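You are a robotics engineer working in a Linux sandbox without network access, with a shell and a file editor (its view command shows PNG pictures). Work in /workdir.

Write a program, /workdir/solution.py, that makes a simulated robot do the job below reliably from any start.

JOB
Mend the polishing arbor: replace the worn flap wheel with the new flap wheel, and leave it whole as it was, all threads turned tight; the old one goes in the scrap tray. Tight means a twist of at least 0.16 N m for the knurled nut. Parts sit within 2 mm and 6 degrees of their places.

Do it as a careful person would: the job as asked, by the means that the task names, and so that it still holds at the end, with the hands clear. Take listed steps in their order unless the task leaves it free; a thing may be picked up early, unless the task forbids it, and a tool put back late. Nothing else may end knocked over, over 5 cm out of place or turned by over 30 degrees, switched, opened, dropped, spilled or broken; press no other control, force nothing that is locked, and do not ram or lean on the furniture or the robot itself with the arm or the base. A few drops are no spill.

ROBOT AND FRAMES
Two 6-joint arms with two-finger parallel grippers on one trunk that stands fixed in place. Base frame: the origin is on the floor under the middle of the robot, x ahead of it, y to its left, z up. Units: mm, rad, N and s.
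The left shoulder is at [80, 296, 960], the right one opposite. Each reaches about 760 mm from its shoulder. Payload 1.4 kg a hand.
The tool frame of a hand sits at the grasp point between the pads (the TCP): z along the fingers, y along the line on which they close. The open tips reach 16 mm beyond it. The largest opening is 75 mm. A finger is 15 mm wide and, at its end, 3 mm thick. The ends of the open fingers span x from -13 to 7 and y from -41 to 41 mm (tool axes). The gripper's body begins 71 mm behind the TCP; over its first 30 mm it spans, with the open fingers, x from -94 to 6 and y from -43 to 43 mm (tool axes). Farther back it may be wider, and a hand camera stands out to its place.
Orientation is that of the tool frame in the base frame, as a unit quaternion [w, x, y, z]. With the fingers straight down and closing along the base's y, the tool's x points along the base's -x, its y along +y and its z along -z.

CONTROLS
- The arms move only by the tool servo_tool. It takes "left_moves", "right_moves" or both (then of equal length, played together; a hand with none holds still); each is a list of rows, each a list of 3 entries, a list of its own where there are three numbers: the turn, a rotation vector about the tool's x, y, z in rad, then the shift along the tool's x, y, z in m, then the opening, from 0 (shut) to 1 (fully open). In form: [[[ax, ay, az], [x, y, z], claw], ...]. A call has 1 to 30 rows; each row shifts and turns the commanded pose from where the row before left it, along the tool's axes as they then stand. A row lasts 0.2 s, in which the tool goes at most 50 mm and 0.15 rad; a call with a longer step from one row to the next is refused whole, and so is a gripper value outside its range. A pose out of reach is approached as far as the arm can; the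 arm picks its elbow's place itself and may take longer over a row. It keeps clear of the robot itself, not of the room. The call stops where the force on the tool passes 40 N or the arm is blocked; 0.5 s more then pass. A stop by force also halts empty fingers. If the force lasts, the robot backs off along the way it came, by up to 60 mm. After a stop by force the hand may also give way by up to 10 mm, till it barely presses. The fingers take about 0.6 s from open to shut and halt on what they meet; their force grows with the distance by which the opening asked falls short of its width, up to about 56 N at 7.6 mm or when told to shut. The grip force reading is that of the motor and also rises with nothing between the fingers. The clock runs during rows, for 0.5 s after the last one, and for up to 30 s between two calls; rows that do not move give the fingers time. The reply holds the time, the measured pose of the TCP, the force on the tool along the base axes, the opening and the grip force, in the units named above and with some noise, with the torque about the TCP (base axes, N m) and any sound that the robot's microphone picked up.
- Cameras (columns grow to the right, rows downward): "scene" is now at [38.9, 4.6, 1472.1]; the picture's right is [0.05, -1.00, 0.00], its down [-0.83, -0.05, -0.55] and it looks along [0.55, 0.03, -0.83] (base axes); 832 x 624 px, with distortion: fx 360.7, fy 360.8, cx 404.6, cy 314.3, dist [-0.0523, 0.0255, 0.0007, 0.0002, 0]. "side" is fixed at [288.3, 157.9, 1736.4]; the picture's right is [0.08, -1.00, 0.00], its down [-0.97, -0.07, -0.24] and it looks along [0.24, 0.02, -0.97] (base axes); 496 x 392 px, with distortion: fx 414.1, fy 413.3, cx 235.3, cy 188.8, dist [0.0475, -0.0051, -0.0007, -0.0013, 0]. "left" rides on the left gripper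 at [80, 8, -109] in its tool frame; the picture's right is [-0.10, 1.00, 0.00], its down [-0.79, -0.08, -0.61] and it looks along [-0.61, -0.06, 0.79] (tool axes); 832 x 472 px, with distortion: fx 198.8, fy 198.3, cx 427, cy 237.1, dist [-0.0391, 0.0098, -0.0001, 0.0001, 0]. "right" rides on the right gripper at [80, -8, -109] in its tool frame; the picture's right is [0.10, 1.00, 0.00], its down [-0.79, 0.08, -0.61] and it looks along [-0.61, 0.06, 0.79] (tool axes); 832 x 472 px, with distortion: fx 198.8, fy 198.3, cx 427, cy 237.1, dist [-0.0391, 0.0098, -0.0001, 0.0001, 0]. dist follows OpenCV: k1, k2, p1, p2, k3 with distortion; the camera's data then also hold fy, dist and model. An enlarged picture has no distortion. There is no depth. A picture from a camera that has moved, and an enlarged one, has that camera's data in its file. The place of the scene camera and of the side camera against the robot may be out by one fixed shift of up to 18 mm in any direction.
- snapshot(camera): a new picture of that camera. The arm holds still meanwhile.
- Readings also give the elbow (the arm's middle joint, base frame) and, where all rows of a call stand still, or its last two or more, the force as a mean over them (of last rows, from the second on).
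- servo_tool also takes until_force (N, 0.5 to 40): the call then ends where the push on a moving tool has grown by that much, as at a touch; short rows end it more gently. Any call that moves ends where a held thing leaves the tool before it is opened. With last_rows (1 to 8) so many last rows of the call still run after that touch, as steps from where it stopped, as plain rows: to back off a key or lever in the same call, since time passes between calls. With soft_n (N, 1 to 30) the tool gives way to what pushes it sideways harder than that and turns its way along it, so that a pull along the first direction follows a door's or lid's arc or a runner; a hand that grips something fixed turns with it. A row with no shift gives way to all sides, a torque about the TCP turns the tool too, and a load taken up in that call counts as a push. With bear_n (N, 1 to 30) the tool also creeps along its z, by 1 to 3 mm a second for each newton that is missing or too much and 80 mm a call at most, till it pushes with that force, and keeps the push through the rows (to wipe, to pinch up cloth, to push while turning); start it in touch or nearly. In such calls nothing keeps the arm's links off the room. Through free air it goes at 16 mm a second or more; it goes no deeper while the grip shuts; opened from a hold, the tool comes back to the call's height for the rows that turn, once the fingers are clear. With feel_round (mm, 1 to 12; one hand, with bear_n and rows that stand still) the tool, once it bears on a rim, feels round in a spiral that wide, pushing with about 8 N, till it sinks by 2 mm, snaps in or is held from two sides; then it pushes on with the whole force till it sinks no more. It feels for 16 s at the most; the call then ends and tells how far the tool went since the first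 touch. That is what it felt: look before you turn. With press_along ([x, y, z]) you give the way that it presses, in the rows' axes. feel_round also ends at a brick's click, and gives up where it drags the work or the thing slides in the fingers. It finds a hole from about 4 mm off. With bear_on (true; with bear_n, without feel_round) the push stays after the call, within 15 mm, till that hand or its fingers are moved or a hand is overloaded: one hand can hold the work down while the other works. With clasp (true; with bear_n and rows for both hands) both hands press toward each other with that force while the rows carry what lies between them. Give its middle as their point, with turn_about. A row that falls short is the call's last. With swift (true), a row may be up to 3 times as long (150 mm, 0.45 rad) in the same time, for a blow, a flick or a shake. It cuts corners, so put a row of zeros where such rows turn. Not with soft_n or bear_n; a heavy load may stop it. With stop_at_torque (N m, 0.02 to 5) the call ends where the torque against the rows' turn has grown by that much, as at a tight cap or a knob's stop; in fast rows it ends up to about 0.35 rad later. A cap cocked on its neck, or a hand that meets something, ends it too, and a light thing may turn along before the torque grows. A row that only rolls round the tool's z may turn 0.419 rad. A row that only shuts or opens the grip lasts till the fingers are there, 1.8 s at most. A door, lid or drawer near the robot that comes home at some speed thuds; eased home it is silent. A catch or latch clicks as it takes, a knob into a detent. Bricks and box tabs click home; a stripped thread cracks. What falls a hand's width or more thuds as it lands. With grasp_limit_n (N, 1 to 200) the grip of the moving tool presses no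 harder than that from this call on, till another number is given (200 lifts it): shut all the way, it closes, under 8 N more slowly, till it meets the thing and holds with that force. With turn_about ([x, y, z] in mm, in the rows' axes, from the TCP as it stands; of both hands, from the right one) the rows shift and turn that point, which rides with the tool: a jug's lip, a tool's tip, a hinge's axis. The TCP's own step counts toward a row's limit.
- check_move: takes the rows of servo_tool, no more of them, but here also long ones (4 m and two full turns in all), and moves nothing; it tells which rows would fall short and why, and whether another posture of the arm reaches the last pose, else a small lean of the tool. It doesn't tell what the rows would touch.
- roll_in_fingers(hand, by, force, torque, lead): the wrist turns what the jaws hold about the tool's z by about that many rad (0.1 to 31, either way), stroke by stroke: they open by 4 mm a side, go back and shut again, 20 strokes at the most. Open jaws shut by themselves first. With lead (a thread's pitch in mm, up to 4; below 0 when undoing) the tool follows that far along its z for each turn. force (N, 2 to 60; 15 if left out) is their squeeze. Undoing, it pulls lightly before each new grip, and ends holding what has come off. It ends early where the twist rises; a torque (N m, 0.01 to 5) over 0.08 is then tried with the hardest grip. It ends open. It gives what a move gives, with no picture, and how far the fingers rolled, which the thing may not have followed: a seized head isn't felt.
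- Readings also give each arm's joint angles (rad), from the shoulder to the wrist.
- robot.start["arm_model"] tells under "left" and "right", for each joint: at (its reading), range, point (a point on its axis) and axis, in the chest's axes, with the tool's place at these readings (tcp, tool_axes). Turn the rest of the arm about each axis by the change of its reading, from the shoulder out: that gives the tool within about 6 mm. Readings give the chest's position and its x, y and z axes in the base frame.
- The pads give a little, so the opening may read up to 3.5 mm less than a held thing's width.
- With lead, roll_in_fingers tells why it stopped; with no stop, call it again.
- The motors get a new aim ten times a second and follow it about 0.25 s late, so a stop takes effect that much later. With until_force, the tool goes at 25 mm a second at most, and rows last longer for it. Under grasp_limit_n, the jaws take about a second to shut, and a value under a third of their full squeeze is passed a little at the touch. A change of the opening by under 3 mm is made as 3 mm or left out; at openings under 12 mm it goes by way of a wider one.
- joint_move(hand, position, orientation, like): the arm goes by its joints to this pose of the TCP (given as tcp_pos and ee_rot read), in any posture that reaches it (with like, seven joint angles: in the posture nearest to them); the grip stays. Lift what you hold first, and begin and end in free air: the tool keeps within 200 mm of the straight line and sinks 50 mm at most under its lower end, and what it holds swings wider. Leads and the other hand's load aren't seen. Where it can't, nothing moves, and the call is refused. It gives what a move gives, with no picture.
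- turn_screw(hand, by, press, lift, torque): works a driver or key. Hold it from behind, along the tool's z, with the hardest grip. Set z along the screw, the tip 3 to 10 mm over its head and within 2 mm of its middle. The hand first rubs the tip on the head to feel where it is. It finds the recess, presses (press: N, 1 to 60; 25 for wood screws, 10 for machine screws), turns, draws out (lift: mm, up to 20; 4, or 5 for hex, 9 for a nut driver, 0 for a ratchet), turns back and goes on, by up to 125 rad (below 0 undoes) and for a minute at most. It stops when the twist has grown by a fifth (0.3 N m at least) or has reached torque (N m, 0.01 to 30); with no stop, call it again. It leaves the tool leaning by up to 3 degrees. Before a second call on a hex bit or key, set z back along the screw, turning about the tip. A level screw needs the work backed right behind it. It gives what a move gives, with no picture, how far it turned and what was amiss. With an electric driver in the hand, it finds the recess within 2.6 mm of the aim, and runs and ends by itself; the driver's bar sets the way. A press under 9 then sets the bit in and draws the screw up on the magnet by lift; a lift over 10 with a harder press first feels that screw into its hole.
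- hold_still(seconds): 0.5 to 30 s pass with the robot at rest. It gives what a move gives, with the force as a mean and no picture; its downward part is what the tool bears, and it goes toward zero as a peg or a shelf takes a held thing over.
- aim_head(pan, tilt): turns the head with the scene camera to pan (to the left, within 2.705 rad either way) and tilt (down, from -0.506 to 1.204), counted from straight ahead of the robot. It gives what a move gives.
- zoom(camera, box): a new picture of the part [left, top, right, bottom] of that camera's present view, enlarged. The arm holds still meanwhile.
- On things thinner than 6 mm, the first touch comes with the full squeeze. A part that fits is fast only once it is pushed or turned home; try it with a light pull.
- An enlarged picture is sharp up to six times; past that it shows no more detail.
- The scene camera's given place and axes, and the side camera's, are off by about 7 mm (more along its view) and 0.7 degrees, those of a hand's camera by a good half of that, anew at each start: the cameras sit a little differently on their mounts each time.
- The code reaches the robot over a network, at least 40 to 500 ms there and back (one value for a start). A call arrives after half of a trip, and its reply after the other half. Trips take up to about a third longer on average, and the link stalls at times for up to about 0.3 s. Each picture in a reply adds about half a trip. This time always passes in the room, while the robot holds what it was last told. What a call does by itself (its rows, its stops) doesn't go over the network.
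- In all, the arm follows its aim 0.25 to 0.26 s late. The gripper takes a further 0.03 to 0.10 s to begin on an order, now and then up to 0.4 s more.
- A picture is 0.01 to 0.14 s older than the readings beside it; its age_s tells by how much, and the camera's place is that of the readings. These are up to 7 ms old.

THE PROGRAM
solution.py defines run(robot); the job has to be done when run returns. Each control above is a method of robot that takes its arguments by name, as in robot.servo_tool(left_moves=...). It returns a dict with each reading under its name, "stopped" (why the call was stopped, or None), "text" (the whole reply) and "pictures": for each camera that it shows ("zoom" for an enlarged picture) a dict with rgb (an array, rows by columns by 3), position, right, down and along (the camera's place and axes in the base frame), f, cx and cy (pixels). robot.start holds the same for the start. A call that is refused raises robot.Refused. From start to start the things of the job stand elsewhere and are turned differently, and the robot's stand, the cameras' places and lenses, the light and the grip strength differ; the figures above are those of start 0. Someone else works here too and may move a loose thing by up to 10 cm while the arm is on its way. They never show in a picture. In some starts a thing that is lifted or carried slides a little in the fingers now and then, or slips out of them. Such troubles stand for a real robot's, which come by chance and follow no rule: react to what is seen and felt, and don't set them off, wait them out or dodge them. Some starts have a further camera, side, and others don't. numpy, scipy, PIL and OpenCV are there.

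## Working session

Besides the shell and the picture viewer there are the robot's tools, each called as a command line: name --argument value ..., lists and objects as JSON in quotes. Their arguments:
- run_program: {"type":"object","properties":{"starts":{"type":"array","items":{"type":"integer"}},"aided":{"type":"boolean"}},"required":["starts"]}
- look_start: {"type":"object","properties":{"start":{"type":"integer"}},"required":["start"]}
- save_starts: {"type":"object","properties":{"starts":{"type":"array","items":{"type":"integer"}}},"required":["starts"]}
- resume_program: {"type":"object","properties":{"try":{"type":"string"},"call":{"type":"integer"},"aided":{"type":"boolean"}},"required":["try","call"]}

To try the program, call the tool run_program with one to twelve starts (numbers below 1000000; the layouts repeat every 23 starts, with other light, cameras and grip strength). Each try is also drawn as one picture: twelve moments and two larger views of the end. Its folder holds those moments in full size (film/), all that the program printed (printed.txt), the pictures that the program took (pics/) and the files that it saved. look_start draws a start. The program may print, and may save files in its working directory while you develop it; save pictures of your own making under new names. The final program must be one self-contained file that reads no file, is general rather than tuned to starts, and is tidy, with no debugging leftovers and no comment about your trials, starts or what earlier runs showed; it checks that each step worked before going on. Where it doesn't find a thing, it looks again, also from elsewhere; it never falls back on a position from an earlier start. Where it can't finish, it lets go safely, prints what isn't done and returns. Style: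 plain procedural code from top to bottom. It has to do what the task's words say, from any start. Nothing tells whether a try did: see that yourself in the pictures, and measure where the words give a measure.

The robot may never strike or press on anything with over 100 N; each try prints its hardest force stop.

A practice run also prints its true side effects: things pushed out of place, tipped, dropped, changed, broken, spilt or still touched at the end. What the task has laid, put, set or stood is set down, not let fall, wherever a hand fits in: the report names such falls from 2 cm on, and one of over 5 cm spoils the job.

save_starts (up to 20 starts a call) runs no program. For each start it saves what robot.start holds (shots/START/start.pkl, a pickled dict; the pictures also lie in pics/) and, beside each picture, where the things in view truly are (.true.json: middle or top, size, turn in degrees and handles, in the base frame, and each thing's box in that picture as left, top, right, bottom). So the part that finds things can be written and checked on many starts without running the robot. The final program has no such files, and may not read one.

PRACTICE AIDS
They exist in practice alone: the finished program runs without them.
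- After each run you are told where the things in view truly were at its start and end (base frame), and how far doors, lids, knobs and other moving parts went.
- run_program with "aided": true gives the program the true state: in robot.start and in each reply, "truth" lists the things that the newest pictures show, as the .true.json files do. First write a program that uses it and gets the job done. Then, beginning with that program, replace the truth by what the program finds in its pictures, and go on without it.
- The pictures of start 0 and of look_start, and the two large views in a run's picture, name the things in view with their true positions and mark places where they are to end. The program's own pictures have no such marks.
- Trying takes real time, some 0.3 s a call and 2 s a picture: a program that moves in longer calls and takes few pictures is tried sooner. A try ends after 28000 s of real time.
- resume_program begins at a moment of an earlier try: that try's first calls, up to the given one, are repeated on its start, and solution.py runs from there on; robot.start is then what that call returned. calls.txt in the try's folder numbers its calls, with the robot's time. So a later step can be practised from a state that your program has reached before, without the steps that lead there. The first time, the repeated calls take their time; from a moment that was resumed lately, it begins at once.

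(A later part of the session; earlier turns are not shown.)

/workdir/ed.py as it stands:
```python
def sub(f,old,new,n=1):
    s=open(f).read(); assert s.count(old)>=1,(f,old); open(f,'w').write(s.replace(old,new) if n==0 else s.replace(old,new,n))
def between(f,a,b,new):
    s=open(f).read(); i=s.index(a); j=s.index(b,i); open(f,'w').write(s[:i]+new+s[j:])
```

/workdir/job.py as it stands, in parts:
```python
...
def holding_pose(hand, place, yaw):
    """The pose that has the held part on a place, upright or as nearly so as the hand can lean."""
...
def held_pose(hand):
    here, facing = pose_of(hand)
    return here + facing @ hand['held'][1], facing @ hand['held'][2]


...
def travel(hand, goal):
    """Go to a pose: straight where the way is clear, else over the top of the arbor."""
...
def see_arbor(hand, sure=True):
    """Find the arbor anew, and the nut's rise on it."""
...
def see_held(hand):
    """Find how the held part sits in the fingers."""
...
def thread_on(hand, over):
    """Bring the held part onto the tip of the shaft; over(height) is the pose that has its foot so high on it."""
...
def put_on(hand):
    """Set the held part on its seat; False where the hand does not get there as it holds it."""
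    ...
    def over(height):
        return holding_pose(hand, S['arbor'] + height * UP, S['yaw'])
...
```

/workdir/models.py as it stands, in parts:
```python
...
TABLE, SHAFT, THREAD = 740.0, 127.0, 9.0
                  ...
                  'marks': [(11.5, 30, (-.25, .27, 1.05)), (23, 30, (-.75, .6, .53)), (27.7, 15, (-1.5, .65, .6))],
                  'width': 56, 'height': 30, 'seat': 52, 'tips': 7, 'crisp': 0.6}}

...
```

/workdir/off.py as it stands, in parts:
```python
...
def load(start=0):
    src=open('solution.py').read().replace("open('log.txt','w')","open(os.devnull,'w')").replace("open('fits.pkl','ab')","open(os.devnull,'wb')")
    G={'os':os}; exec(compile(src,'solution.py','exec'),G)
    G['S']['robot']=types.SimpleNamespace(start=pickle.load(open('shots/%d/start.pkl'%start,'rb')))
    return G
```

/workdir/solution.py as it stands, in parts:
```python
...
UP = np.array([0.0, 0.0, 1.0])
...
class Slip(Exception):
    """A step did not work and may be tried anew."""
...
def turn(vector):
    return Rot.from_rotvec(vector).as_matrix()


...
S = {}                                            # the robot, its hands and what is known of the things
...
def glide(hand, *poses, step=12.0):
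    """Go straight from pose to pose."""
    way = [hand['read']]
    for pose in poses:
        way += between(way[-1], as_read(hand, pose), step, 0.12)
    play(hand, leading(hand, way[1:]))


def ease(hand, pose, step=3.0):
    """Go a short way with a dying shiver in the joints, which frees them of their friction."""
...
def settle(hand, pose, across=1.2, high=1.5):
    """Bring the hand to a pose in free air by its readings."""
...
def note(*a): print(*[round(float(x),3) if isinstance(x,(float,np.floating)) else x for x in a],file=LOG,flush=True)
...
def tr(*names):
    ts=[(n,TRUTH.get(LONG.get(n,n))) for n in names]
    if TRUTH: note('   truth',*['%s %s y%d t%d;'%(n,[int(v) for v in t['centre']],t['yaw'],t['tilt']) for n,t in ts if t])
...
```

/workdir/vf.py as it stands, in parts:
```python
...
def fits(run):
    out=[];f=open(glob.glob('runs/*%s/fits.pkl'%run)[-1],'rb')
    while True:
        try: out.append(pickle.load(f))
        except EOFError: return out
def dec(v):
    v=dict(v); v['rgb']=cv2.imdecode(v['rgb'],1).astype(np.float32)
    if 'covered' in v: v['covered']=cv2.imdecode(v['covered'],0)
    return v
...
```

```bash
cd /workdir && sed -n 1,400p job.py
```

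```text
# ---------------------------------------------------------------- getting about

# Balls (x, y, z, radius in the tool frame) that cover the open fingers, the gripper's body and the camera.
BALLS = np.array([[0, 40, 8, 9], [0, -40, 8, 9], [-12, 42, -18, 16], [-12, -42, -18, 16],
                  [-20, 42, -50, 24], [-20, -42, -50, 24],
                  [-20, 25, -95, 32], [-20, -25, -95, 32], [-70, 25, -95, 32], [-70, -25, -95, 32],
                  [85, 0, -118, 32], [45, 0, -135, 28]], float)
TILTS = (0.44, 0.52, 0.61, 0.7, 0.78, 0.87, 0.95)
BACKWARD = -0.62    # the least tilt at which the gripper's body clears the table
SWINGS = np.arange(-11, 12) * 0.14
HOVER = 52.0
BODY_FRONT = 264.0  # the least x at which the robot's body leaves room for a wrist


def grasp_pose(foot, tips, yaw, tilt):
    """The pose with the pads on either side of an upright axis and the fingertips so far above its foot."""
    out = np.array([np.cos(yaw), np.sin(yaw), 0])
    return foot + (tips + 15 * np.cos(tilt) + 7 * np.sin(tilt)) * UP - 9 * np.sin(tilt) * out, leaning(yaw, tilt)


def beneath(name, foot, axis):
    """The place on which a part rests, however it leans."""
    part = PARTS[name]
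    return foot + (part['height'] * (axis - abs(axis[2]) * UP) - part['width'] * np.hypot(*axis[:2]) * UP) / 2


def holding_pose(hand, place, yaw):
    """The pose that has the held part on a place, upright or as nearly so as the hand can lean."""
    name, foot, axis = hand['held']
    tilt = np.arctan2(-axis[0], -axis[2])
    rot = leaning(yaw, tilt)
    rot = turn(np.cross(rot @ axis, UP)) @ rot @ turn([0, min(tilt - BACKWARD, 0), 0])
    return place - beneath(name, rot @ foot, rot @ axis), rot


def held_pose(hand):
    here, facing = pose_of(hand)
    return here + facing @ hand['held'][1], facing @ hand['held'][2]


def arbor_pose(height, swing=0.0):
    return grasp_pose(S['arbor'], height, S['yaw'] + swing, S['tilt'])


def standing(but=None):
    """The solids of the arbor and of the parts that lie about."""
    solids = solids_of(arbor_model(S['on']), S['arbor'], UP)
    for name, foot in S['lying'].items():
        solids += solids_of(PARTS[name], foot, UP) * (name != but)
    return solids


def posts(but=None):
    """What is in the way, as upright posts: x, y, radius and top."""
    rim = tray_corners(S['tray'])[4:]
    rim = np.concatenate([np.linspace(a, b, 10) for a, b in zip(rim, np.roll(rim, 1, 0))])
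    return np.array([[*foot[:2], radius + 1, foot[2] + height] for foot, _, radius, height in standing(but)]
                    + [[x, y, 2, z] for x, y, z in rim])


def room(hand, pose, things):
    """The least gap between these posts and the hand with what it holds."""
    def gaps(points):
        return np.linalg.norm(points[:, None, :2] - things[:, :2], axis=2) - things[:, 2], points[:, 2:] - things[:, 3]
    beside, above = gaps(pose[0] + BALLS[:, :3] @ pose[1].T)
    least = (np.hypot(np.maximum(beside, 0), np.maximum(above, 0)) - BALLS[:, 3:]).min()
    if hand['held']:
        name, foot, axis = hand['held']
        beside, above = gaps(beneath(name, pose[0] + pose[1] @ foot, pose[1] @ axis)[None])
        least = min(least, np.maximum(beside - PARTS[name]['width'] / 2, above).min())
    return least


def bare_at(point):
    cell = np.clip(np.rint((point - GRID[0, 0])[:2] / CELL).astype(int), 0, np.subtract(GRID.shape[:2], 1))
    return S['bare'][cell[0], cell[1]]


def choose_lean(hand, foot, pose_at, swings, tilts=(None,), but=None, strain=True):
    """The yaw and tilt in which the hand best gets down to a foot on the table, or None."""
    things, options = posts(but), []
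    for swing in swings:
        yaw = heading(hand, foot) + swing
        crowded = sum(bare_at(foot + turn(yaw * UP) @ [0, side, 0]) == 0 for side in (-58, -46, 46, 58))
        options += [(abs(swing - S['side']) + 0.26 * rank + 0.2 * crowded, yaw, tilt) for rank, tilt in enumerate(tilts)]
    for gap, bend in [(20, 0.85), (12, 0.7), (6, 0.55)][:1 + 2 * strain]:
        for _, yaw, tilt in sorted(options):
            pose = pose_at(yaw, tilt)
            wrist, camera = pose[0] + [[-44, 0, -200], [97, 0, -96]] @ pose[1].T
            if (wrist[0] > BODY_FRONT + gap and camera[2] > foot[2] + gap / 2 and room(hand, pose, things) > gap
                    and in_reach(hand, pose, bend) and in_reach(hand, raised(pose, HOVER + 8), bend - 0.12)):
                return yaw, tilt
    return None


def lean_to_pick(hand, name, foot, least=0.0, strain=True):
    return choose_lean(hand, foot, lambda *lean: grasp_pose(foot, PARTS[name]['tips'], *lean), SWINGS[3:-3],
                       [tilt for tilt in TILTS + (0.3, 0.15, 0.0) if tilt >= least], name, strain)


def lean_to_right(hand, name, side):
    """The lean in which the hand gets to a part on its side, from the one or the other end of its axis."""
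    place, (x, y, _) = S['lying'][name], turn(-heading(hand, S['lying'][name]) * UP) @ S['tipped'][name] * side
    return choose_lean(hand, place, lambda *lean: grasp_pose(place, tipped_model(name)['tips'], *lean),
                       [np.arctan2(-y, -x)], (0.68, 0.56, 0.44, 0.8, 0.3, 0.15), name)


def lean_to_place(hand, foot, strain=True):
    return choose_lean(hand, foot, lambda yaw, _: holding_pose(hand, foot, yaw), SWINGS if strain else SWINGS[3:-3],
                       strain=strain)


def overhead(hand, pose, level):
    """A pose above another at a level, drawn in toward the shoulder as far as the reach demands."""
    pose = raised(pose, max(level - pose[0][2], 0))
    inward = unit((hand['points'][0] - pose[0]) * [1, 1, 0])
    for _ in range(10):
        if in_reach(hand, pose, 0.55):
            break
        pose = pose[0] + 6 * inward, pose[1]
    return pose


def travel(hand, goal):
    """Go to a pose: straight where the way is clear, else over the top of the arbor."""
    for other in S['hands']:
        if other is not hand:
            rest(other)
    start, things = pose_of(hand), posts()
    least = min(15, room(hand, start, things), room(hand, goal, things)) - 3
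    for level in (0, TABLE + SHAFT + 55, TABLE + SHAFT + 85, TABLE + SHAFT + 115):
        way = [start, overhead(hand, start, level), overhead(hand, goal, level), goal]
        if all(room(hand, pose, things) > least for a, b in zip(way, way[1:]) for pose in between(a, b, 10)):
            break
    glide(hand, *way[1:], step=28)


def rest_pose(hand, swing=0.0):
    side = np.sign(hand['points'][0][1])
    return np.array([230, 470 * side, 1040.0]), leaning((0.78 - swing) * side, 0.3)


def rest(hand):
    """Take the hand out of the way and out of the scene camera's view."""
    if hand['resting']:
        return
    if hand['read'][0][2] < TABLE + SHAFT + 100:
        glide(hand, overhead(hand, pose_of(hand), TABLE + SHAFT + 85), step=28)
    glide(hand, rest_pose(hand), step=42)
    rebase(hand)
    hand['resting'] = True


# ---------------------------------------------------------------- surveying

def table_views():
    """Whole pictures of the table: from the head, turned three ways, then from each hand."""
    robot = S['robot']
    for pan in (0.1, 0.45, -0.3):
        robot.aim_head(pan=pan, tilt=1.0)
        view = make_view(robot.snapshot(camera='scene')['pictures']['scene'])
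        yield toned(dict(view, camera='scene', at=view['at'] + S['offset']))
    for hand in S['hands']:
        glide(hand, rest_pose(hand, 1.0))
        height, width = hand['whole']['rgb'].shape[:2]
        view = make_view(robot.zoom(camera=hand['name'], box=[0, 0, width, height])['pictures']['zoom'])
        yield toned(dict(mounted(hand, view), camera=hand['name']))
        rest(hand)


def is_on_arbor(whole, name):
    model, below = arbor_model(S['on'] + [name]), arbor_model(S['on'])
    view = closer(whole, box_of(model, S['arbor'], UP), 10)
    foot = fit_model(view, model, S['arbor'], UP, 8, 20)[0]
    like = likeness(view, dict(model, marks=model['marks'][len(below['marks']):]), foot[None, None])[0, 0]
    note('on arbor?', name, like)
    return like > 0.3


def look_for(whole, name, lost, tipped):
    """Note where a whole picture shows the tray or a part, which may be on the arbor if it was lost."""
    if name == 'tray':
        found = spot_tray(whole)
        S['tray'] = S['tray'] if found is None else found
    elif tipped and S['tray'] is not None:
        found = spot_tipped(whole, name, standing())
        if found is not None:
            S['lying'][name], S['tipped'][name] = found
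    else:
        found = spot_part(whole, name, standing())
        if found is not None:
            S['lying'][name] = found
        elif lost and name in next_on_arbor() and is_on_arbor(whole, name):
            S['on'].append(name)
            return True
    return found is not None


def survey(lost=None, trusted=False):
    """Find the arbor, the tray, the loose parts, one that was lost, and the bare table.

    With trusted, the hand has just seen the arbor, which tells how far off the scene camera is."""
    for hand in S['hands']:
        rest(hand)
    if lost in S['on']:
        S['on'].remove(lost)
    missing = ['arbor', 'tray'] + sorted({*S['lying'], lost} - {None})
    S['lying'], S['tipped'], mapped = {}, {}, False
    for tipped, whole in ((tipped, whole) for tipped in (False, True) for whole in table_views()):
        if 'arbor' in missing:
            for names in [S['on']] + [S['on'] + [lost]] * bool(lost):
                foot = spot_thing(whole, arbor_model(names), 0.33)
                if foot is not None:
                    break
            else:
                continue
            off = (S['arbor'] - foot) * [1, 1, 0]
            if trusted and whole['camera'] == 'scene' and np.linalg.norm(S['offset'] + off) < 45:
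                S['offset'], whole['at'], foot = S['offset'] + off, whole['at'] + off, foot + off
            S['arbor'] = foot
            missing.remove('arbor')
        if not mapped:
            S['bare'], mapped = bare_table(whole), True
        for name in missing[:]:
            if look_for(whole, name, name == lost, tipped):
                missing.remove(name)
        if not missing:
            note('SURVEY', S['arbor'], S['tray'], S['lying'], S['tipped'], S['on'], 'offset', S['offset'], 't', NOW[0])
            return
    raise Trouble('not found: ' + ', '.join(missing))


def next_on_arbor():
    """The parts whose seat is the top of what is on the arbor."""
    top = max([52] + [PARTS[name]['seat'] + PARTS[name]['height'] for name in S['on']])
    return [name for name in PARTS if PARTS[name]['seat'] == top]


# ---------------------------------------------------------------- seeing with the hand

def sight(hand, model, foot):
    """The place near a foot at which the hand's camera best shows a thing's tones."""
    view = toned(hand_view(hand, box_of(model, foot, UP), 75), foot + 2 * AROUND)
    scores = likeness(view, model, foot + AROUND)
    note('sight', AROUND.reshape(-1, 3)[scores.argmax()], scores.max())
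    if scores.max() < 0.25:
        raise Slip('a thing is not where it was')
    return foot + AROUND.reshape(-1, 3)[scores.argmax()]


def locate(hand, model, foot, sure, enough, others=()):
    """Find an upright thing near a place, and from its lean the hand's skew; gives its foot and the view."""
    here, facing = pose_of(hand)
    half = model['hulls'][-1][0][-1][1] / 2
    fits = []
    for near in (sure, False):
        guess = foot if near else sight(hand, model, foot)
        view = hand_view(hand, box_of(model, guess, UP), 28 if near else 38, 4.5)
        for lean in ([0, 0, 0], [0, 0.06, 0], [0, -0.06, 0], [0, 0, 0.07], [0, 0, -0.07]):
            axis = turn(facing @ lean) @ UP
            found = fit_model(view, model, guess + half * (UP - axis), axis, *((6, 6) if near else (10, 16)), 0.08, others)
            fits.append((*fit_model(view, model, *found[:2], 0, 4, 0.08, others), view))
            if fits[-1][2] > enough:
                break
        if fits[-1][2] > enough:
            break
    foot, axis, share, view = max(fits, key=lambda found: found[2])
    if share < 0.85 * enough or axis[2] < 0.98 or abs(foot[2] - TABLE) > 28:
        raise Slip('a thing is not where it was')
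    fix = turn(np.cross(axis, UP))
    hand['skew'] = fix @ hand['skew']
    return here + fix @ (foot - here), mounted(hand, view)


def see_arbor(hand, sure=True):
    """Find the arbor anew, and the nut's rise on it."""
    others = solids_of(PARTS[hand['held'][0]], *held_pose(hand)) if hand['held'] else []
    model = arbor_model([name for name in S['on'] if name != 'nut'])
    if 'nut' in S['on']:
        model['hulls'].append((disc(15.5, 17, 1, PARTS['nut']['seat'] + S['rise'] - 1), None))
    S['arbor'], view = locate(hand, model, S['arbor'], sure, 0.66, others)
    S['skew'] = hand['skew']
    note('arbor', S['arbor'], 'skew', np.degrees(angle_between(np.eye(3), hand['skew'])))
    if 'nut' in S['on']:
        seat = S['arbor'] + PARTS['nut']['seat'] * UP
        for guess in [S['rise']] + [0] * (not S['threaded']):
            mirrored = [(seat, UP, 17, guess + 3)]
            nut, _, share = fit_model(view, PARTS['nut'], seat + guess * UP, UP, 5, 1.5, 0, mirrored)
            rise = np.linalg.lstsq(np.c_[UP, nut + 16 * UP - view['at']], nut - seat, rcond=None)[0][0]
            note('nut rise', rise, 'off', nut - seat - rise * UP, share)
            if share > 0.55 and -1 < rise < THREAD + 3:
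                S['rise'] = rise
                break


def see_held(hand):
    """Find how the held part sits in the fingers."""
    name, (here, facing), (foot, axis) = hand['held'][0], pose_of(hand), held_pose(hand)
    view = hand_view(hand, box_of(PARTS[name], foot, axis), 25, 3.5)
    fits = []
    for pitch in (0, 0.13, -0.13, 0.26, -0.26, 0.4, -0.4):
        rot = turn(facing[:, 1] * pitch)
        found = fit_model(view, PARTS[name], here + rot @ (foot - here), rot @ axis, 9, 7, 0.08)
        fits.append(fit_model(view, PARTS[name], *found[:2], 0, 4, 0.08))
        if fits[-1][2] > PARTS[name]['crisp']:
            break
    foot, axis, share = max(fits, key=lambda found: found[2])
    if share > 0.5 * PARTS[name]['crisp']:
        hand['held'] = name, facing.T @ (foot - here), facing.T @ axis
    note('held', *hand['held'], share)


# ---------------------------------------------------------------- on the table and in the tray

def shut_on(hand, name, foot, axis=UP):
    """Grip a part and check by the fingers' width that they have it."""
    play(hand, [0.0])
    if not grips(hand, name):
        raise Slip('the fingers missed the %s' % name)
    here, facing = pose_of(hand)
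    hand['held'] = name, facing.T @ (foot - here) * [1, 0, 1], facing.T @ axis
    see_held(hand)


def pick_up(hand, name, lean):
    part, foot = lying_model(name), S['lying'][name]
    note('PICK', hand['name'], name, lean, 't', NOW[0])
    play(hand, [1.0])
    travel(hand, grasp_pose(foot, HOVER + 8, *lean))
    find_fingers(hand)
    foot = locate(hand, part, foot, False, 0.8 * part['crisp'])[0]
    for _ in range(3):
        pose = grasp_pose(foot, part['tips'], *lean)
        if room(hand, pose, posts(name)) < 0 or not in_reach(hand, raised(pose, HOVER), 0.35):
            break
        glide(hand, grasp_pose(foot, part['height'] + 10, *lean))
        before, foot = foot, locate(hand, part, foot, False, 0.8 * part['crisp'])[0]
        tr(name)
        if np.linalg.norm(foot - before) < 6:
            settle(hand, grasp_pose(foot, part['tips'] - 1.5, *lean), 2)
            shut_on(hand, name, foot)
            del S['lying'][name]
            glide(hand, raised(pose_of(hand), HOVER))
            tr(name)
            return
    raise Slip('the %s does not lie as it seemed' % name)


def nearest_hands(place):
    return sorted(S['hands'], key=lambda hand: np.linalg.norm(hand['points'][0] - place))


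def pick_tipped(name):
    """Take a part that lies on its side by its rim; gives the hand."""
    model, place = tipped_model(name), S['lying'][name]
    for side, hand in product((1, -1), nearest_hands(place)):
        lean = lean_to_right(hand, name, side)
        if lean:
            break
    else:
        raise Trouble('the %s lies on its side out of reach' % name)
    note('PICK TIPPED', hand['name'], name, lean, 't', NOW[0])
    play(hand, [1.0])
    travel(hand, grasp_pose(place, model['height'] + 35, *lean))
    find_fingers(hand)
    for tips in (model['height'] + 8, model['tips']):
        place, axis, share = fit_tipped(hand_view(hand, box_of(model, place, UP), 48, 4.5), name, place)
        pose = grasp_pose(place, tips, np.arctan2(-axis[1], -axis[0]), lean[1])
        note('tipped', place, axis, share); tr(name)
        if share < 0.65 * model['crisp'] or abs(place[2] - TABLE) > 28 or room(hand, pose, posts(name)) < 0:
            raise Slip('the %s does not lie as it seemed' % name)
        settle(hand, pose, 2)
    shut_on(hand, name, place + (model['width'] * UP - PARTS[name]['height'] * axis) / 2, axis)
    del S['lying'][name], S['tipped'][name]
    glide(hand, raised(pose_of(hand), HOVER))
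    return hand


def set_down(hand, foot, yaw):
    """Lower the held part from above a place till it stands, and let go."""
    name = hand['held'][0]
    see_held(hand)
    pose = holding_pose(hand, foot, yaw)
    glide(hand, raised(pose, HOVER - 8), raised(pose, 12))
    for depth in (6, 14, 22, None):
        if depth is None or hand['read'][0][2] - pose[0][2] > 24:
            raise Slip('the %s does not come to stand' % name)
        glide(hand, raised(pose, -depth), step=6)
        if hand['read'][0][2] - pose[0][2] + depth > 5:
            break
    foot, axis = held_pose(hand)
    let_go(hand, min(1.0, (PARTS[name]['width'] + 18) / 75))
    S['lying'][name] = beneath(name, foot, axis)
    if axis[2] < 0.47:
        S['tipped'][name] = axis
    glide(hand, raised(pose_of(hand), HOVER + 8))
    note('PUT', name, foot, 't', NOW[0]); tr(name)


def choose_spot(hand, taker, least):
```

```bash
cd /workdir && sed -n 400,780p job.py
```

```text
def choose_spot(hand, taker, least):
    """A bare place where this hand can set its part down and from which the taker can pick it up."""
    name, things = hand['held'][0], posts()
    spots = GRID[::3, ::3].reshape(-1, 3)
    gaps = (np.linalg.norm(spots[:, None, :2] - things[:, :2], axis=2) - things[:, 2]).min(1)
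    gaps = np.minimum(gaps, S['bare'][::3, ::3].ravel())
    reach = np.max([np.linalg.norm((spots - h['points'][0])[:, :2], axis=1) for h in (hand, taker)], 0)
    cost = (0.2 * np.linalg.norm(spots - S['arbor'], axis=1) + 2 * np.maximum(85 - gaps, 0)
            + 0.3 * np.maximum(reach - 450, 0) + 0.3 * np.maximum(300 - reach, 0))
    usable_spots = [k for k in cost.argsort() if gaps[k] > 44 and 230 < reach[k] < 600]
    for strain in (False, True):
        for spot in spots[usable_spots[:150]]:
            lean = lean_to_place(hand, spot, strain)
            if lean and lean_to_pick(taker, name, spot, least, strain):
                return spot, lean[0]
    raise Trouble('there is no place for the %s' % name)


def park(hand, taker, least):
    spot, yaw = choose_spot(hand, taker, least)
    travel(hand, holding_pose(hand, spot + HOVER * UP, yaw))
    set_down(hand, spot, yaw)


def in_tray(foot):
    return (abs(turn(-S['tray'][3] / 100 * UP) @ (foot - S['tray'][:3]))[:2] < TRAY[:2] - 18).all()


def tray_spots():
    """Places on the tray's floor, the middle first."""
    spots = [[0, 0, 4], [22, 0, 4], [-22, 0, 4], [22, 14, 4], [22, -14, 4], [-22, 14, 4], [-22, -14, 4]]
    return S['tray'][:3] + spots @ turn(S['tray'][3] / 100 * UP).T


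def put_in_tray(hand):
    """Set the held part down in the tray; False where the hand does not get there."""
    for _ in range(4):
        for strain, floor in product((False, hand is S['hands'][1] or S['tray'][1] > 0), tray_spots()):
            lean = lean_to_place(hand, floor, strain)
            if lean:
                break
        else:
            return False
        travel(hand, holding_pose(hand, floor + (HOVER + 8) * UP, lean[0]))
        view = hand_view(hand, tray_corners(S['tray']), 120)
        rim = np.int32(project(view, np.array(box_of(PARTS[hand['held'][0]], *held_pose(hand)))))
        cv2.fillConvexPoly(view['covered'], cv2.convexHull(rim), 1)
        tray = fit_tray(view, np.r_[S['tray'][:2], TABLE, S['tray'][3]], [0, 1, 2, 3])
        if tray is None:
            break
        shift, S['tray'] = (tray - S['tray'])[:3], tray
        tr('tray')
        if np.hypot(*shift[:2]) < 15:
            set_down(hand, floor + shift, lean[0])
            return True
    raise Slip('the tray is not where it was')


# ---------------------------------------------------------------- on the shaft

def plan_strokes(hand):
    """Choose the hand's lean at the arbor and the widest swing about it that the arm can make."""
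    S['yaw'] = heading(hand, S['arbor'])
    options = [(2.2 * tilt - swing, swing, tilt) for swing in (1.05, 0.9, 0.75, 0.6, 0.45) for tilt in TILTS]
    for _, S['swing'], S['tilt'] in sorted(options):
        if all(in_reach(hand, arbor_pose(SHAFT + 20, side * S['swing']), 0.9) for side in (-1, 0, 1)):
            return
    raise Trouble('the arbor is out of reach')


def meet_arbor(hand):
    """Bring the open hand over the arbor and find that."""
    plan_strokes(hand)
    hand['skew'], S['angle'] = S['skew'], 0.0
    play(hand, [1.0])
    travel(hand, grasp_pose(S['arbor'] - turn(S['yaw'] * UP) @ [30, 0, 0], SHAFT + 35, S['yaw'], S['tilt']))
    find_fingers(hand)
    see_arbor(hand, sure=False)


def seat_of(name):
    return PARTS[name]['seat'] + (S['rise'] - S['seated'] if name == 'nut' else 0)


def take_off(hand, name):
    """Take the top part off the shaft."""
    note('TAKE', name, 't', NOW[0])
    meet_arbor(hand)
    glide(hand, arbor_pose(SHAFT + 20), arbor_pose(seat_of(name) + PARTS[name]['height'] + 5))
    see_arbor(hand)
    settle(hand, arbor_pose(seat_of(name) + PARTS[name]['tips']))
    shut_on(hand, name, S['arbor'] + seat_of(name) * UP)
    low = pose_of(hand)
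    glide(hand, raised(low, 9), step=4)
    tr(name, 'arbor')
    if hand['read'][0][2] - low[0][2] < 4:
        S['threaded'] = name == 'nut'
        let_go(hand, 1.0)
        raise Slip('the %s does not lift' % name)
    S['on'].remove(name)
    glide(hand, raised(low, SHAFT + 14 - seat_of(name)), step=7)
    tr(name, 'arbor')
    see_held(hand)


def thread_on(hand, over):
    """Bring the held part onto the tip of the shaft; over(height) is the pose that has its foot so high on it."""
    name = hand['held'][0]
    travel(hand, over(SHAFT + 20))
    see_arbor(hand, sure=False)
    for _ in range(4):
        for _ in range(4):
            see_held(hand)
            settle(hand, over(SHAFT + 6), 0.7, 2.5)
            see_arbor(hand)
            miss = held_pose(hand)[0] - S['arbor']
            note('miss', miss, np.degrees(held_pose(hand)[1][:2])); tr(name, 'arbor')
            if np.hypot(*miss[:2]) < 1.0:
                break
        ease(hand, over(SHAFT - 8), 1.5)
        see_arbor(hand)
        see_held(hand)
        miss = held_pose(hand)[0] - S['arbor']
        note('down', miss, np.degrees(held_pose(hand)[1][:2])); tr(name, 'arbor')
        if miss[2] < SHAFT - 3 and np.hypot(*miss[:2]) < 3:
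            return
        glide(hand, over(SHAFT + 8))
    raise Slip('the %s does not go onto the shaft' % name)


def put_on(hand):
    """Set the held part on its seat; False where the hand does not get there as it holds it."""
    name = hand['held'][0]
    note('PUT ON', name, 't', NOW[0])
    plan_strokes(hand)
    hand['skew'], S['rise'] = S['skew'], S['seated'] + THREAD

    def over(height):
        return holding_pose(hand, S['arbor'] + height * UP, S['yaw'])
    see_held(hand)
    if not (in_reach(hand, over(SHAFT + 20), 0.75) and in_reach(hand, over(seat_of(name)), 0.75)):
        return False
    thread_on(hand, over)
    seat = seat_of(name)
    if seat < SHAFT - 15:
        glide(hand, over(seat + 4), step=7)
        for depth in (3, 9, 15):
            ease(hand, over(seat - depth))
            if held_pose(hand)[0][2] < S['arbor'][2] + seat + 3:
                break
    tr(name, 'arbor')
    if held_pose(hand)[0][2] > S['arbor'][2] + seat + 8:
        raise Slip('the %s sticks on the shaft' % name)
    let_go(hand, 1.0)
    S['on'].append(name)
    glide(hand, raised(pose_of(hand), SHAFT + 15 - seat))
    see_arbor(hand)
    tr(name, 'arbor')
    return True


# ---------------------------------------------------------------- the nut

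def swing_to(hand, goal, pose_at, force=0.0, before=(), step=0.13):
    angles = np.linspace(S['angle'], goal, int(abs(goal - S['angle']) / step) + 2)
    S['angle'] = goal
    play(hand, [*before, *leading(hand, [pose_at(angle) for angle in angles], force)])


def gauge_strokes(hand, sides):
    """See from the middle and both ends of the swing how far the hand is off its readings; gives the nut's rise."""
    meet_arbor(hand)
    seen = []
    for side in sides:
        swing_to(hand, side * S['swing'], lambda angle: as_read(hand, arbor_pose(SHAFT + 18, angle)))
        see_arbor(hand, sure=False)
        seen.append(np.r_[S['arbor'], angle_between(np.eye(3), hand['skew']), S['rise']])
    S['gauge'] = np.polyfit(sides, np.array(seen)[:, :6], 2)
    return np.median(seen, 0)[6]


def start_stroke(hand):
    """Bring the open fingers to either side of the nut; gives for each angle of the swing the pose as it reads."""
    height = PARTS['nut']['seat'] + S['rise'] + PARTS['nut']['tips']
    settle(hand, arbor_pose(height, S['angle']), 2, 2)
    now = np.r_[S['arbor'], angle_between(np.eye(3), hand['skew'])] - np.polyval(S['gauge'], S['angle'] / S['swing'])

    def pose_at(angle):
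        seen = now + np.polyval(S['gauge'], angle / S['swing'])
        position, rot = grasp_pose(seen[:3], height, S['yaw'] + angle, S['tilt'])
        return position, turn(-seen[3:]) @ rot
    return pose_at


def stroke(hand, goal, pose_at, force):
    """Turn the nut while pressing on it, which keeps the arbor from turning along."""
    swing_to(hand, goal, pose_at, force, before=[0.0] * (hand['claw'] > 0))
    tr('nut', 'arbor')
    if not grips(hand, 'nut'):
        raise Slip('the fingers missed the nut')


def swing_back(hand, goal, pose_at):
    slack = aim_for(hand, joints_at(hand, pose_at(S['angle'])))
    swing_to(hand, goal, pose_at, before=[slack, slack, 0.62])
    see_arbor(hand)


def undo_nut(hand):
    """Turn the nut till it has risen by the length of its thread, and a good turn more."""
    rise = gauge_strokes(hand, (1, 0, -1))
    seated, spare = S.setdefault('seated', rise), 0.0
    for _ in range(70):
        pose_at = start_stroke(hand)
        stroke(hand, S['swing'], pose_at, 24 if S['rise'] - seated < 0.6 else 7)
        spare += 2 * S['swing'] * (S['rise'] - seated > THREAD - 1.6)
        S['rise'] = min(S['rise'] + 0.24 * 2 * S['swing'], THREAD + 1)
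        swing_back(hand, 0.0 if spare > 7.5 else -S['swing'], pose_at)
        if spare > 7.5:
            S['threaded'] = False
            survey(trusted=True)
            return
    raise Trouble('the nut does not come undone')


def screw_nut(hand):
    """Run the nut down, and turn it on in short steps till the wrist feels it tight.

    False where it has slid down the shaft, as it does when it is upside down."""
    note('SCREW t', NOW[0])
    gauge_strokes(hand, (-1, 0, 1))
    twists, dragged = [0.0] * 3, 0.0
    for _ in range(70):
        if not S['threaded'] and S['rise'] - S['seated'] < 2:
            return False
        S['threaded'] |= S['rise'] - S['seated'] < THREAD - 2
        pose_at = start_stroke(hand)
        if S['rise'] - S['seated'] > 1.3:
            stroke(hand, -S['swing'], pose_at, 7)
            S['friction'].append(hand['moment'][2])
        while S['angle'] > -S['swing']:
            step = np.interp(twists[-1], [0.06, 0.12, TIGHT], [0.25, 0.12, 0.05])
            stroke(hand, max(S['angle'] - step, -S['swing']), pose_at, 26 if max(twists[-3:]) > 0.12 else 20)
            twists.append(hand['moment'][2] - np.median(S['friction']))
            dragged += step * (twists[-1] > 0.14)
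            note('twist', twists[-1], dragged)
            twist = np.mean(twists[-3:])
            if twist > (TIGHT if dragged < 0.7 else 0.8 * TIGHT) or dragged > 1.4:
                swing_back(hand, S['angle'], pose_at)
                if twist < 0.75 * TIGHT or S['rise'] - S['seated'] > 1.3:
                    raise Trouble('the nut does not get tight')
                note('TIGHT t', NOW[0])
                return True
        swing_back(hand, S['swing'], pose_at)
    raise Trouble('the nut does not run down its thread')


# ---------------------------------------------------------------- the job

def recover(name):
    """Get the hands clear, and find everything anew."""
    for hand in S['hands']:
        if hand['held'] and grips(hand, name):
            hand['claw'] = 0.0
            S['lying'].pop(name, None)
        elif not hand['resting']:
            hand['held'] = None
            play(hand, [1.0])
    survey(None if any(hand['held'] for hand in S['hands']) else name)


def fetch(name, taker, least):
    """Take a part from where it is; if it can be, with the hand and the tilt that are needed where it is to go."""
    left = S['hands'][0]
    if name in S['on']:
        if name == 'nut' and S['threaded']:
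            undo_nut(left)
        take_off(left, name)
        return left
    foot = S['lying'][name]
    nearest = nearest_hands(foot)
    for hand, tilt in [(taker, least), (nearest[0], 0), (nearest[1], 0)]:
        lean = lean_to_pick(hand, name, foot, tilt)
        if lean:
            pick_up(hand, name, lean)
            return hand
    raise Trouble('the %s is out of reach' % name)


def turn_over(hand):
    """Take the nut off again and lay it on its side, such that standing it up turns it over."""
    note('TURN OVER', NOW[0])
    take_off(hand, 'nut')
    park(hand, hand, 0.7)
    hand = fetch('nut', hand, 0.7)
    name, foot, axis = hand['held']
    hand['held'] = name, foot + PARTS[name]['height'] * axis, -axis
    park(hand, hand, 0)


def tray_hand(name):
    """The hand that best gets down into the tray, and the tilt that it needs there."""
    for hand, strain, floor in product(nearest_hands(S['tray'][:3]), (False, True), tray_spots()):
        lean = lean_to_pick(hand, name, floor, TILTS[0], strain)
        if lean:
            return hand, lean[1]
    raise Trouble('the tray is out of reach')


def arrived(name, goal):
    if goal == 'arbor':
        return name in S['on']
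    return name in S['lying'] and (in_tray(S['lying'][name]) if goal == 'tray' else name not in S['tipped'])


def bring(name, goal):
    """Bring a part to the table, the tray or the arbor, by way of the table where one grip does not do."""
    amiss = False
    for S['side'] in (0, 0, 0, 0.3, -0.3) * 3:
        try:
            if amiss:
                recover(name)
                amiss = False
            if arrived(name, goal):
                if (name, goal) != ('nut', 'arbor') or screw_nut(S['hands'][0]):
                    return
                turn_over(S['hands'][0])
            taker, least = tray_hand(name) if goal == 'tray' else (S['hands'][0], S.get('tilt', 0))
            if name in S['tipped']:
                park(pick_tipped(name), taker, least)
                continue
            hand = next((hand for hand in S['hands'] if hand['held']), None) or fetch(name, taker, least)
            if not (put_in_tray(hand) if goal == 'tray' else goal == 'arbor' and hand is taker and put_on(hand)):
                park(hand, taker, least)
        except Slip as slip:
            note('SLIP', name, slip, 't', NOW[0]); tr(name, 'arbor')
            amiss = True
    raise Trouble('the %s does not get to the %s' % (name, goal))


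def stand_down():
    """Set down what is held, open the hands and take them clear, each as far as that can be done."""
    for hand in S['hands']:
        with suppress(Slip, Trouble, S['robot'].Refused):
            if hand['held']:
                park(hand, hand, 0)
        with suppress(Slip, Trouble, S['robot'].Refused):
            if not hand['held']:
                play(hand, [1.0])
            rest(hand)


def run(robot):
    S.update(robot=robot, on=['worn wheel', 'fleece wheel', 'flange', 'nut'], lying={'new wheel': None}, rise=0.0,
             tipped={}, tray=None, side=0, threaded=True, friction=[0.06], offset=np.zeros(3), arbor=np.zeros(3), skew=np.eye(3))
    steps = [('nut', 'table'), ('flange', 'table'), ('fleece wheel', 'table'), ('worn wheel', 'tray'),
             ('new wheel', 'arbor'), ('fleece wheel', 'arbor'), ('flange', 'arbor'), ('nut', 'arbor')]
    done = resume(); steps = steps[done:]
    if not done:
        S['hands'] = new_hand('left'), new_hand('right')
    try:
        if not done:
            survey()
        while steps:
            bring(*steps[0])
            del steps[0]
            checkpoint(8 - len(steps))
        steps = [('worn wheel', 'tray')]
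        survey()
        bring(*steps[0])
        for hand in S['hands']:
            rest(hand)
        note('DONE t', NOW[0])
    except (Slip, Trouble, robot.Refused) as trouble:
        note('TROUBLE', trouble, 't', NOW[0])
        stand_down()
        print('Stopped: %s. Not done: %s.' % (trouble, ', '.join('%s to the %s' % step for step in steps)))
```

```bash
cd /workdir && cat t26.py; echo ------; cat vf.py; echo ------; cat off.py; echo -----; cat build.sh rs.sh sh.sh downs.py; ls runs | tail -30
```

```text
from t19 import *
ON={'new wheel':[],'fleece wheel':['new wheel'],'flange':['new wheel','fleece wheel'],'nut':['new wheel','fleece wheel','flange']}
G['S']['rise']=0; rng=np.random.default_rng(0)
for name in sys.argv[1:]:
    W={}
    for d in D:
        if d['name']==name: W.setdefault(d['tag'],d)
    W=list(W.values()); m=G['arbor_model'](ON[name]); res={'arbor':[],'held':[]}
    for d in W:
      for kind,mod,(ac,de),ang in (('arbor',m,(6,6),.04),('held',G['PARTS'][name],(9,7),.1)):
        a=d[kind]; v=dec(a[0]); oth=a[2][-1]; fs=[]
        for k in range(5):
            ax=G['turn'](rng.uniform(-1,1,3)*ang)@a[3][1]; half=63 if kind=='arbor' else 10
            f=G['fit_model'](v,mod,a[3][0]+half*(a[3][1]-ax)+rng.uniform(-4,4,3),ax,ac,de,.08,oth); fs.append(G['fit_model'](v,mod,*f[:2],0,4,.08,oth))
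        b=max(fs,key=lambda f:f[2]); h=127 if kind=='arbor' else 0
        res[kind]+=[(np.linalg.norm((f[0]+h*f[1]-b[0]-h*b[1])[:2]),f[2],b[2]) for f in fs]
    for kind,r in res.items():
        r=np.array(r); bad=r[:,0]>1
        print(name,kind,'best share min %.2f mean %.2f'%(r[:,2].min(),r[:,2].mean()),'good min %.2f'%r[~bad,1].min(),'bad %d/%d'%(bad.sum(),len(r)),[tuple(x) for x in r[bad][np.argsort(-r[bad,1])][:6].round(2).tolist()],flush=True)
------
# python3 vf.py run cols size n n n  (n: fit number; append r for raw)
import sys
from dbg import *
exec(open('head.py').read());exec(open('vis.py').read())
def fits(run):
    out=[];f=open(glob.glob('runs/*%s/fits.pkl'%run)[-1],'rb')
    while True:
        try: out.append(pickle.load(f))
        except EOFError: return out
def dec(v):
    v=dict(v); v['rgb']=cv2.imdecode(v['rgb'],1).astype(np.float32)
    if 'covered' in v: v['covered']=cv2.imdecode(v['covered'],0)
    return v
if __name__=='__main__':
    F=fits(sys.argv[1]); ims=[]
    for a in sys.argv[4:]:
        v,model,args,found=F[int(a.rstrip('r'))]; v=dec(v)
        rows,p=outline(model,found[0],found[1],v,args[-1])[:2]
        if a.endswith('r'): v['covered']=v.get('covered',0)*0; im=overlay(dict(globals(),edge_offsets=lambda *x:(np.zeros(len(rows)),np.zeros(len(rows)),0,np.ones(len(rows),bool))),v,rows[[i for k in (0,1) for i in (project(v,rows[:,0])[:,k].argmin(),project(v,rows[:,0])[:,k].argmax())]*1+[0]*(len(rows)-4)],p,3)
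        else: im=overlay(globals(),v,rows,p,3)
        cv2.putText(im,a,(5,30),0,1,(0,255,255),2); ims.append(im)
    tile(ims,int(sys.argv[2]),'v/a.png',int(sys.argv[3]))
------
# offline harness: G = globals of solution without robot
import pickle,numpy as np,types,os
def load(start=0):
    src=open('solution.py').read().replace("open('log.txt','w')","open(os.devnull,'w')").replace("open('fits.pkl','ab')","open(os.devnull,'wb')")
    G={'os':os}; exec(compile(src,'solution.py','exec'),G)
    G['S']['robot']=types.SimpleNamespace(start=pickle.load(open('shots/%d/start.pkl'%start,'rb')))
    return G
-----
#!/bin/bash
cat head.py vis.py <(echo; echo) models.py <(echo; echo) arm.py eyes.py scene.py dev.py "$@" > solution.py; python3 -m py_compile solution.py
#!/bin/bash
for d in runs/$1_start*; do s=${d##*/}; echo "== $s $(head -c 300 $d/printed.txt)"; ./lg.sh $s | grep "SLIP\|TROUBLE\|DONE" | sed 's/stopped in row/row/; s/; the commanded.*one//' | cut -c1-130; ./lg.sh $s | grep "^twist" | tail -6 | awk '{printf "%s ", $2} END {print "dragged", $3}'; done
./lg.sh $1 | grep -v '^ \. \|fit#\|left \[\|^candidate\|^spot \[\|^tray\|^on arbor\|^sight\|^SURVEY\|^arbor\|^miss\|^held' | cut -c1-130 | awk '/^twist/{printf "%s ",$2;next} /^ truth nut.*arbor/{t=$0;next} /^nut rise/{printf "r%.1f/%.2f ",$3,$NF;next} {print}  END{print t}'
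import sys,re,glob,numpy as np
np.set_printoptions(precision=1,suppress=True)
num=lambda s:np.array(re.findall(r'-?\d+\.?\d*',s),float)
tab={}
for run in sys.argv[1:]:
  for f in sorted(glob.glob('runs/%s_start*/log.txt'%run)):
    name=None; out={}
    for l in open(f):
        if l.startswith('PUT ON'): name=l.split()[2]
        if l.startswith('arbor ['): a=num(l)[:2]
        if l.startswith('down') and name:
            m=num(l)[:3]; o=a-[80,296]; o/=np.linalg.norm(o); v=(m[:2]@o,m[:2]@[-o[1],o[0]])
            if m[2]<124.5: out.setdefault(name,[]).append('%+.1f,%+.1f'%v); tab.setdefault(name,[]).append(v)
            else: out.setdefault(name,[]).append('x')
    print(f[5:-8].replace('_start',' '),' | '.join(''.join(v).replace('x'*8,'X')[:40] for v in out.values()))
for n,v in tab.items(): print(n,np.mean(v,0),np.median(v,0),np.std(v,0))
022_start16
022_start17
022_start18
022_start19
022_start20
022_start21
022_start22
022_start26
022_start33
022_start34
023_start19
024_start19
025_start19
026_start19
027_start19
028_start19
029_start19
030_start19
031_start200
031_start201
031_start202
031_start203
031_start204
031_start205
031_start206
031_start207
031_start208
031_start209
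031_start210
031_start211
```

```bash
cd /workdir && cat t19.py | head -20; cat > t27.py <<'EOF'
import sys,glob,numpy as np
import off, vf
G=off.load(); G['S']['rise']=0
P=G['PARTS']
def kind(m):
    if 'width' in m:
        for n,p in P.items():
            if p['seat']==m['seat'] and p['marks'][0][2]==m['marks'][0][2]: return n,len(m['marks'])-len(p['marks'])
    return 'arbor',len(m['hulls'])
res={}
for run in sys.argv[1:]:
    F=vf.fits(run); cnt={}
    for i,(v,m,a,f) in enumerate(F):
        n,k=kind(m)
        if n=='arbor':
            worn=any(abs(h[0][0][0]-27.2)<.01 for h in m['hulls'])
            if not worn or a[2]!=0 : continue
            names=['worn wheel','fleece wheel','flange','nut'][:k-4]
            mod=G['arbor_model']([x for x in names if x!='nut'])
            if 'nut' in names: mod['hulls'].append(m['hulls'][-1])
            key=('stack',len(names))
            if f[2]<0.55: continue
        else:
            if k!=1: continue
            if a[4]==0: key=(n,'scene')
            elif a[2]==0: key=(n,'hand')
            else: continue
            mod=G['lying_model'](n)
        cnt[key]=cnt.get(key,0)+1
        if cnt[key]>3: continue
        v=vf.dec(v)
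        if a[4]==0: g=G['fit_model'](v,mod,*a)
        else: g=G['fit_model'](v,mod,*f[:2],0,4,.08,a[-1])
        res.setdefault(key,[]).append((f[2],g[2],run[-3:],i))
for k,r in sorted(res.items(),key=str):
    x=np.array([q[:2] for q in r]); print(k,len(r),'old min %.2f mean %.2f'%(x[:,0].min(),x[:,0].mean()),'new min %.2f mean %.2f'%(x[:,1].min(),x[:,1].mean()),[(round(q[0],2),round(q[1],2),q[2],q[3]) for q in sorted(r,key=lambda q:q[1])[:4]])
EOF
time python3 t27.py $(for s in $(seq 200 211); do echo 031_start$s; done) | sed 's/np.float64//g'
```

```text
import off,numpy as np,pickle,sys
from vf import dec
G=off.load(); UP=G['UP']; np.set_printoptions(precision=2,suppress=True,linewidth=200); G['keep']=lambda *a:0
D=pickle.load(open('down.pkl','rb'))
def offs(d,foot,arbor=None):
    a=d['arbor'][3][0] if arbor is None else arbor
    v=d['held'][0]; va=d['arbor'][0]
    # arbor foot in the held view's frame
    R=v['axes'].T@va['axes']; ax=R@d['arbor'][3][1]; a=v['at']+R@(a-va['at'])
    m=foot-a; m=m-(m@ax)*ax; o=G['unit'](np.r_[a[:2]-[80,296],0]); return np.array([m@o,m@np.cross(UP,o)])
def refit(d,model,start=None):
    v=d.setdefault('v',None) or dec(d['held'][0]); d['v']=v
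    f=G['fit_model'](v,model,*(start or d['held'][3][:2]),0,4,0.08)
    return G['fit_model'](v,model,*f[:2],0,4,0.08)
def wheel(p): return {'hulls':[([(p[0],p[1]),(p[0],p[2])],'dark')],'rings':[(p[3],p[4],'light'),(p[5],p[6],'dark')]}
if __name__=='__main__':
    W={}
    for d in D:
        if d['name']=='new wheel' and d['on'] and d['miss'][0]<2: W.setdefault(d['tag'],d)
    W=list(W.values())[::2]
('flange', 'hand') 22 old min 0.67 mean 0.80 new min 0.68 mean 0.80 [((0.67), (0.68), '204', 214), ((0.68), (0.68), '209', 246), ((0.67), (0.68), '203', 204), ((0.69), (0.69), '211', 1009)]
('flange', 'scene') 7 old min 0.75 mean 0.86 new min 0.75 mean 0.86 [((0.77), (0.75), '211', 834), ((0.78), (0.76), '211', 400), ((0.75), (0.76), '211', 601), ((0.93), (0.92), '205', 159)]
('fleece wheel', 'hand') 22 old min 0.87 mean 0.88 new min 0.94 mean 0.97 [((0.88), (0.94), '211', 991), ((0.88), (0.95), '209', 220), ((0.87), (0.95), '211', 989), ((0.87), (0.96), '201', 184)]
('fleece wheel', 'scene') 7 old min 0.88 mean 0.91 new min 0.94 mean 0.95 [((0.94), (0.94), '211', 602), ((0.96), (0.94), '211', 835), ((0.88), (0.95), '205', 160), ((0.88), (0.95), '208', 367)]
('new wheel', 'hand') 26 old min 0.16 mean 0.56 new min 0.12 mean 0.88 [((0.16), (0.12), '205', 141), ((0.17), (0.14), '205', 139), ((0.16), (0.16), '205', 143), ((0.57), (0.94), '209', 148)]
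('new wheel', 'scene') 25 old min 0.72 mean 0.79 new min 0.94 mean 0.98 [((0.75), (0.94), '205', 75), ((0.82), (0.94), '210', 75), ((0.77), (0.95), '201', 1), ((0.82), (0.95), '210', 1)]
('nut', 'hand') 22 old min 0.77 mean 0.84 new min 0.79 mean 0.84 [((0.8), (0.79), '203', 232), ((0.77), (0.79), '211', 1035), ((0.81), (0.81), '206', 252), ((0.83), (0.82), '205', 247)]
('nut', 'scene') 7 old min 0.97 mean 0.99 new min 0.97 mean 0.99 [((0.98), (0.97), '208', 816), ((0.97), (0.97), '208', 368), ((0.97), (0.98), '208', 591), ((0.99), (0.99), '205', 162)]
('stack', 1) 24 old min 0.69 mean 0.75 new min 0.65 mean 0.74 [((0.69), (0.65), '207', 108), ((0.7), (0.66), '204', 120), ((0.73), (0.69), '203', 108), ((0.72), (0.69), '202', 111)]
('stack', 2) 24 old min 0.74 mean 0.79 new min 0.75 mean 0.80 [((0.74), (0.75), '204', 98), ((0.76), (0.76), '203', 98), ((0.76), (0.76), '208', 128), ((0.74), (0.76), '209', 96)]
('stack', 3) 24 old min 0.69 mean 0.78 new min 0.70 mean 0.78 [((0.7), (0.7), '208', 120), ((0.69), (0.71), '203', 88), ((0.72), (0.71), '204', 88), ((0.73), (0.74), '208', 118)]
('stack', 4) 36 old min 0.74 mean 0.80 new min 0.75 mean 0.80 [((0.74), (0.75), '204', 3), ((0.76), (0.76), '208', 3), ((0.78), (0.77), '209', 3), ((0.77), (0.77), '203', 9)]
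('worn wheel', 'hand') 22 old min 0.43 mean 0.55 new min 0.45 mean 0.57 [((0.43), (0.45), '211', 116), ((0.45), (0.49), '209', 118), ((0.44), (0.49), '203', 120), ((0.56), (0.53), '200', 116)]
('worn wheel', 'scene') 36 old min 0.02 mean 0.07 new min 0.02 mean 0.08 [((0.02), (0.02), '206', 345), ((0.03), (0.03), '204', 344), ((0.03), (0.03), '200', 287), ((0.04), (0.04), '201', 324)]
real	0m25.139s
user	0m24.069s
sys	0m1.121s
```

```bash
cd /workdir && cat > e1.py <<'EOF'
from ed import *
sub('models.py',"'seat': 52, 'tips': 7, 'crisp': 0.6}}","'seat': 52, 'tips': 7, 'crisp': 0.74}}")
between('job.py','def thread_on(','def put_on(','''def thread_on(hand, over):
    """Bring the held part onto the tip of the shaft; over(height) is the pose that has its foot so high on it."""
    name = hand['held'][0]
    travel(hand, over(SHAFT + 20))
    see_arbor(hand, sure=False)
    for nudge in np.outer([0, 0, -2, 2, -4, 4], turn(S['yaw'] * UP)[:, 0]):
        for _ in range(4):
            see_held(hand)
            settle(hand, over(SHAFT + 6, nudge), 0.7, 2.5)
            see_arbor(hand)
            miss = held_pose(hand)[0] - S['arbor'] - nudge
            note('miss', miss, np.degrees(held_pose(hand)[1][:2])); tr(name, 'arbor')
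            if np.hypot(*miss[:2]) < 1.0:
                break
        ease(hand, over(SHAFT - 8, nudge), 1.5)
        see_arbor(hand)
        see_held(hand)
        miss = held_pose(hand)[0] - S['arbor']
        note('down', miss, np.degrees(held_pose(hand)[1][:2])); tr(name, 'arbor')
        if miss[2] < SHAFT - 3 and np.hypot(*(miss - nudge / 2)[:2]) < 4:
            return
        glide(hand, over(SHAFT + 8, nudge))
    raise Slip('the %s does not go onto the shaft' % name)


''')
sub('job.py',"""    def over(height):
        return holding_pose(hand, S['arbor'] + height * UP, S['yaw'])""","""    def over(height, nudge=0):
        return holding_pose(hand, S['arbor'] + height * UP + nudge, S['yaw'] + S['side'])""")
EOF
cat ed.py; python3 e1.py && ./build.sh job.py && grep -n "def thread_on" -A32 solution.py | head -60
```

```text
def sub(f,old,new,n=1):
    s=open(f).read(); assert s.count(old)>=1,(f,old); open(f,'w').write(s.replace(old,new) if n==0 else s.replace(old,new,n))
def between(f,a,b,new):
    s=open(f).read(); i=s.index(a); j=s.index(b,i); open(f,'w').write(s[:i]+new+s[j:])
1238:def thread_on(hand, over):
1239-    """Bring the held part onto the tip of the shaft; over(height) is the pose that has its foot so high on it."""
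1240-    name = hand['held'][0]
1241-    travel(hand, over(SHAFT + 20))
1242-    see_arbor(hand, sure=False)
1243-    for nudge in np.outer([0, 0, -2, 2, -4, 4], turn(S['yaw'] * UP)[:, 0]):
1244-        for _ in range(4):
1245-            see_held(hand)
1246-            settle(hand, over(SHAFT + 6, nudge), 0.7, 2.5)
1247-            see_arbor(hand)
1248-            miss = held_pose(hand)[0] - S['arbor'] - nudge
1249-            note('miss', miss, np.degrees(held_pose(hand)[1][:2])); tr(name, 'arbor')
1250-            if np.hypot(*miss[:2]) < 1.0:
1251-                break
1252-        ease(hand, over(SHAFT - 8, nudge), 1.5)
1253-        see_arbor(hand)
1254-        see_held(hand)
1255-        miss = held_pose(hand)[0] - S['arbor']
1256-        note('down', miss, np.degrees(held_pose(hand)[1][:2])); tr(name, 'arbor')
1257-        if miss[2] < SHAFT - 3 and np.hypot(*(miss - nudge / 2)[:2]) < 4:
1258-            return
1259-        glide(hand, over(SHAFT + 8, nudge))
1260-    raise Slip('the %s does not go onto the shaft' % name)
1261-
1262-
1263-def put_on(hand):
1264-    """Set the held part on its seat; False where the hand does not get there as it holds it."""
1265-    name = hand['held'][0]
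1266-    note('PUT ON', name, 't', NOW[0])
1267-    plan_strokes(hand)
1268-    hand['skew'], S['rise'] = S['skew'], S['seated'] + THREAD
1269-
1270-    def over(height, nudge=0):
```

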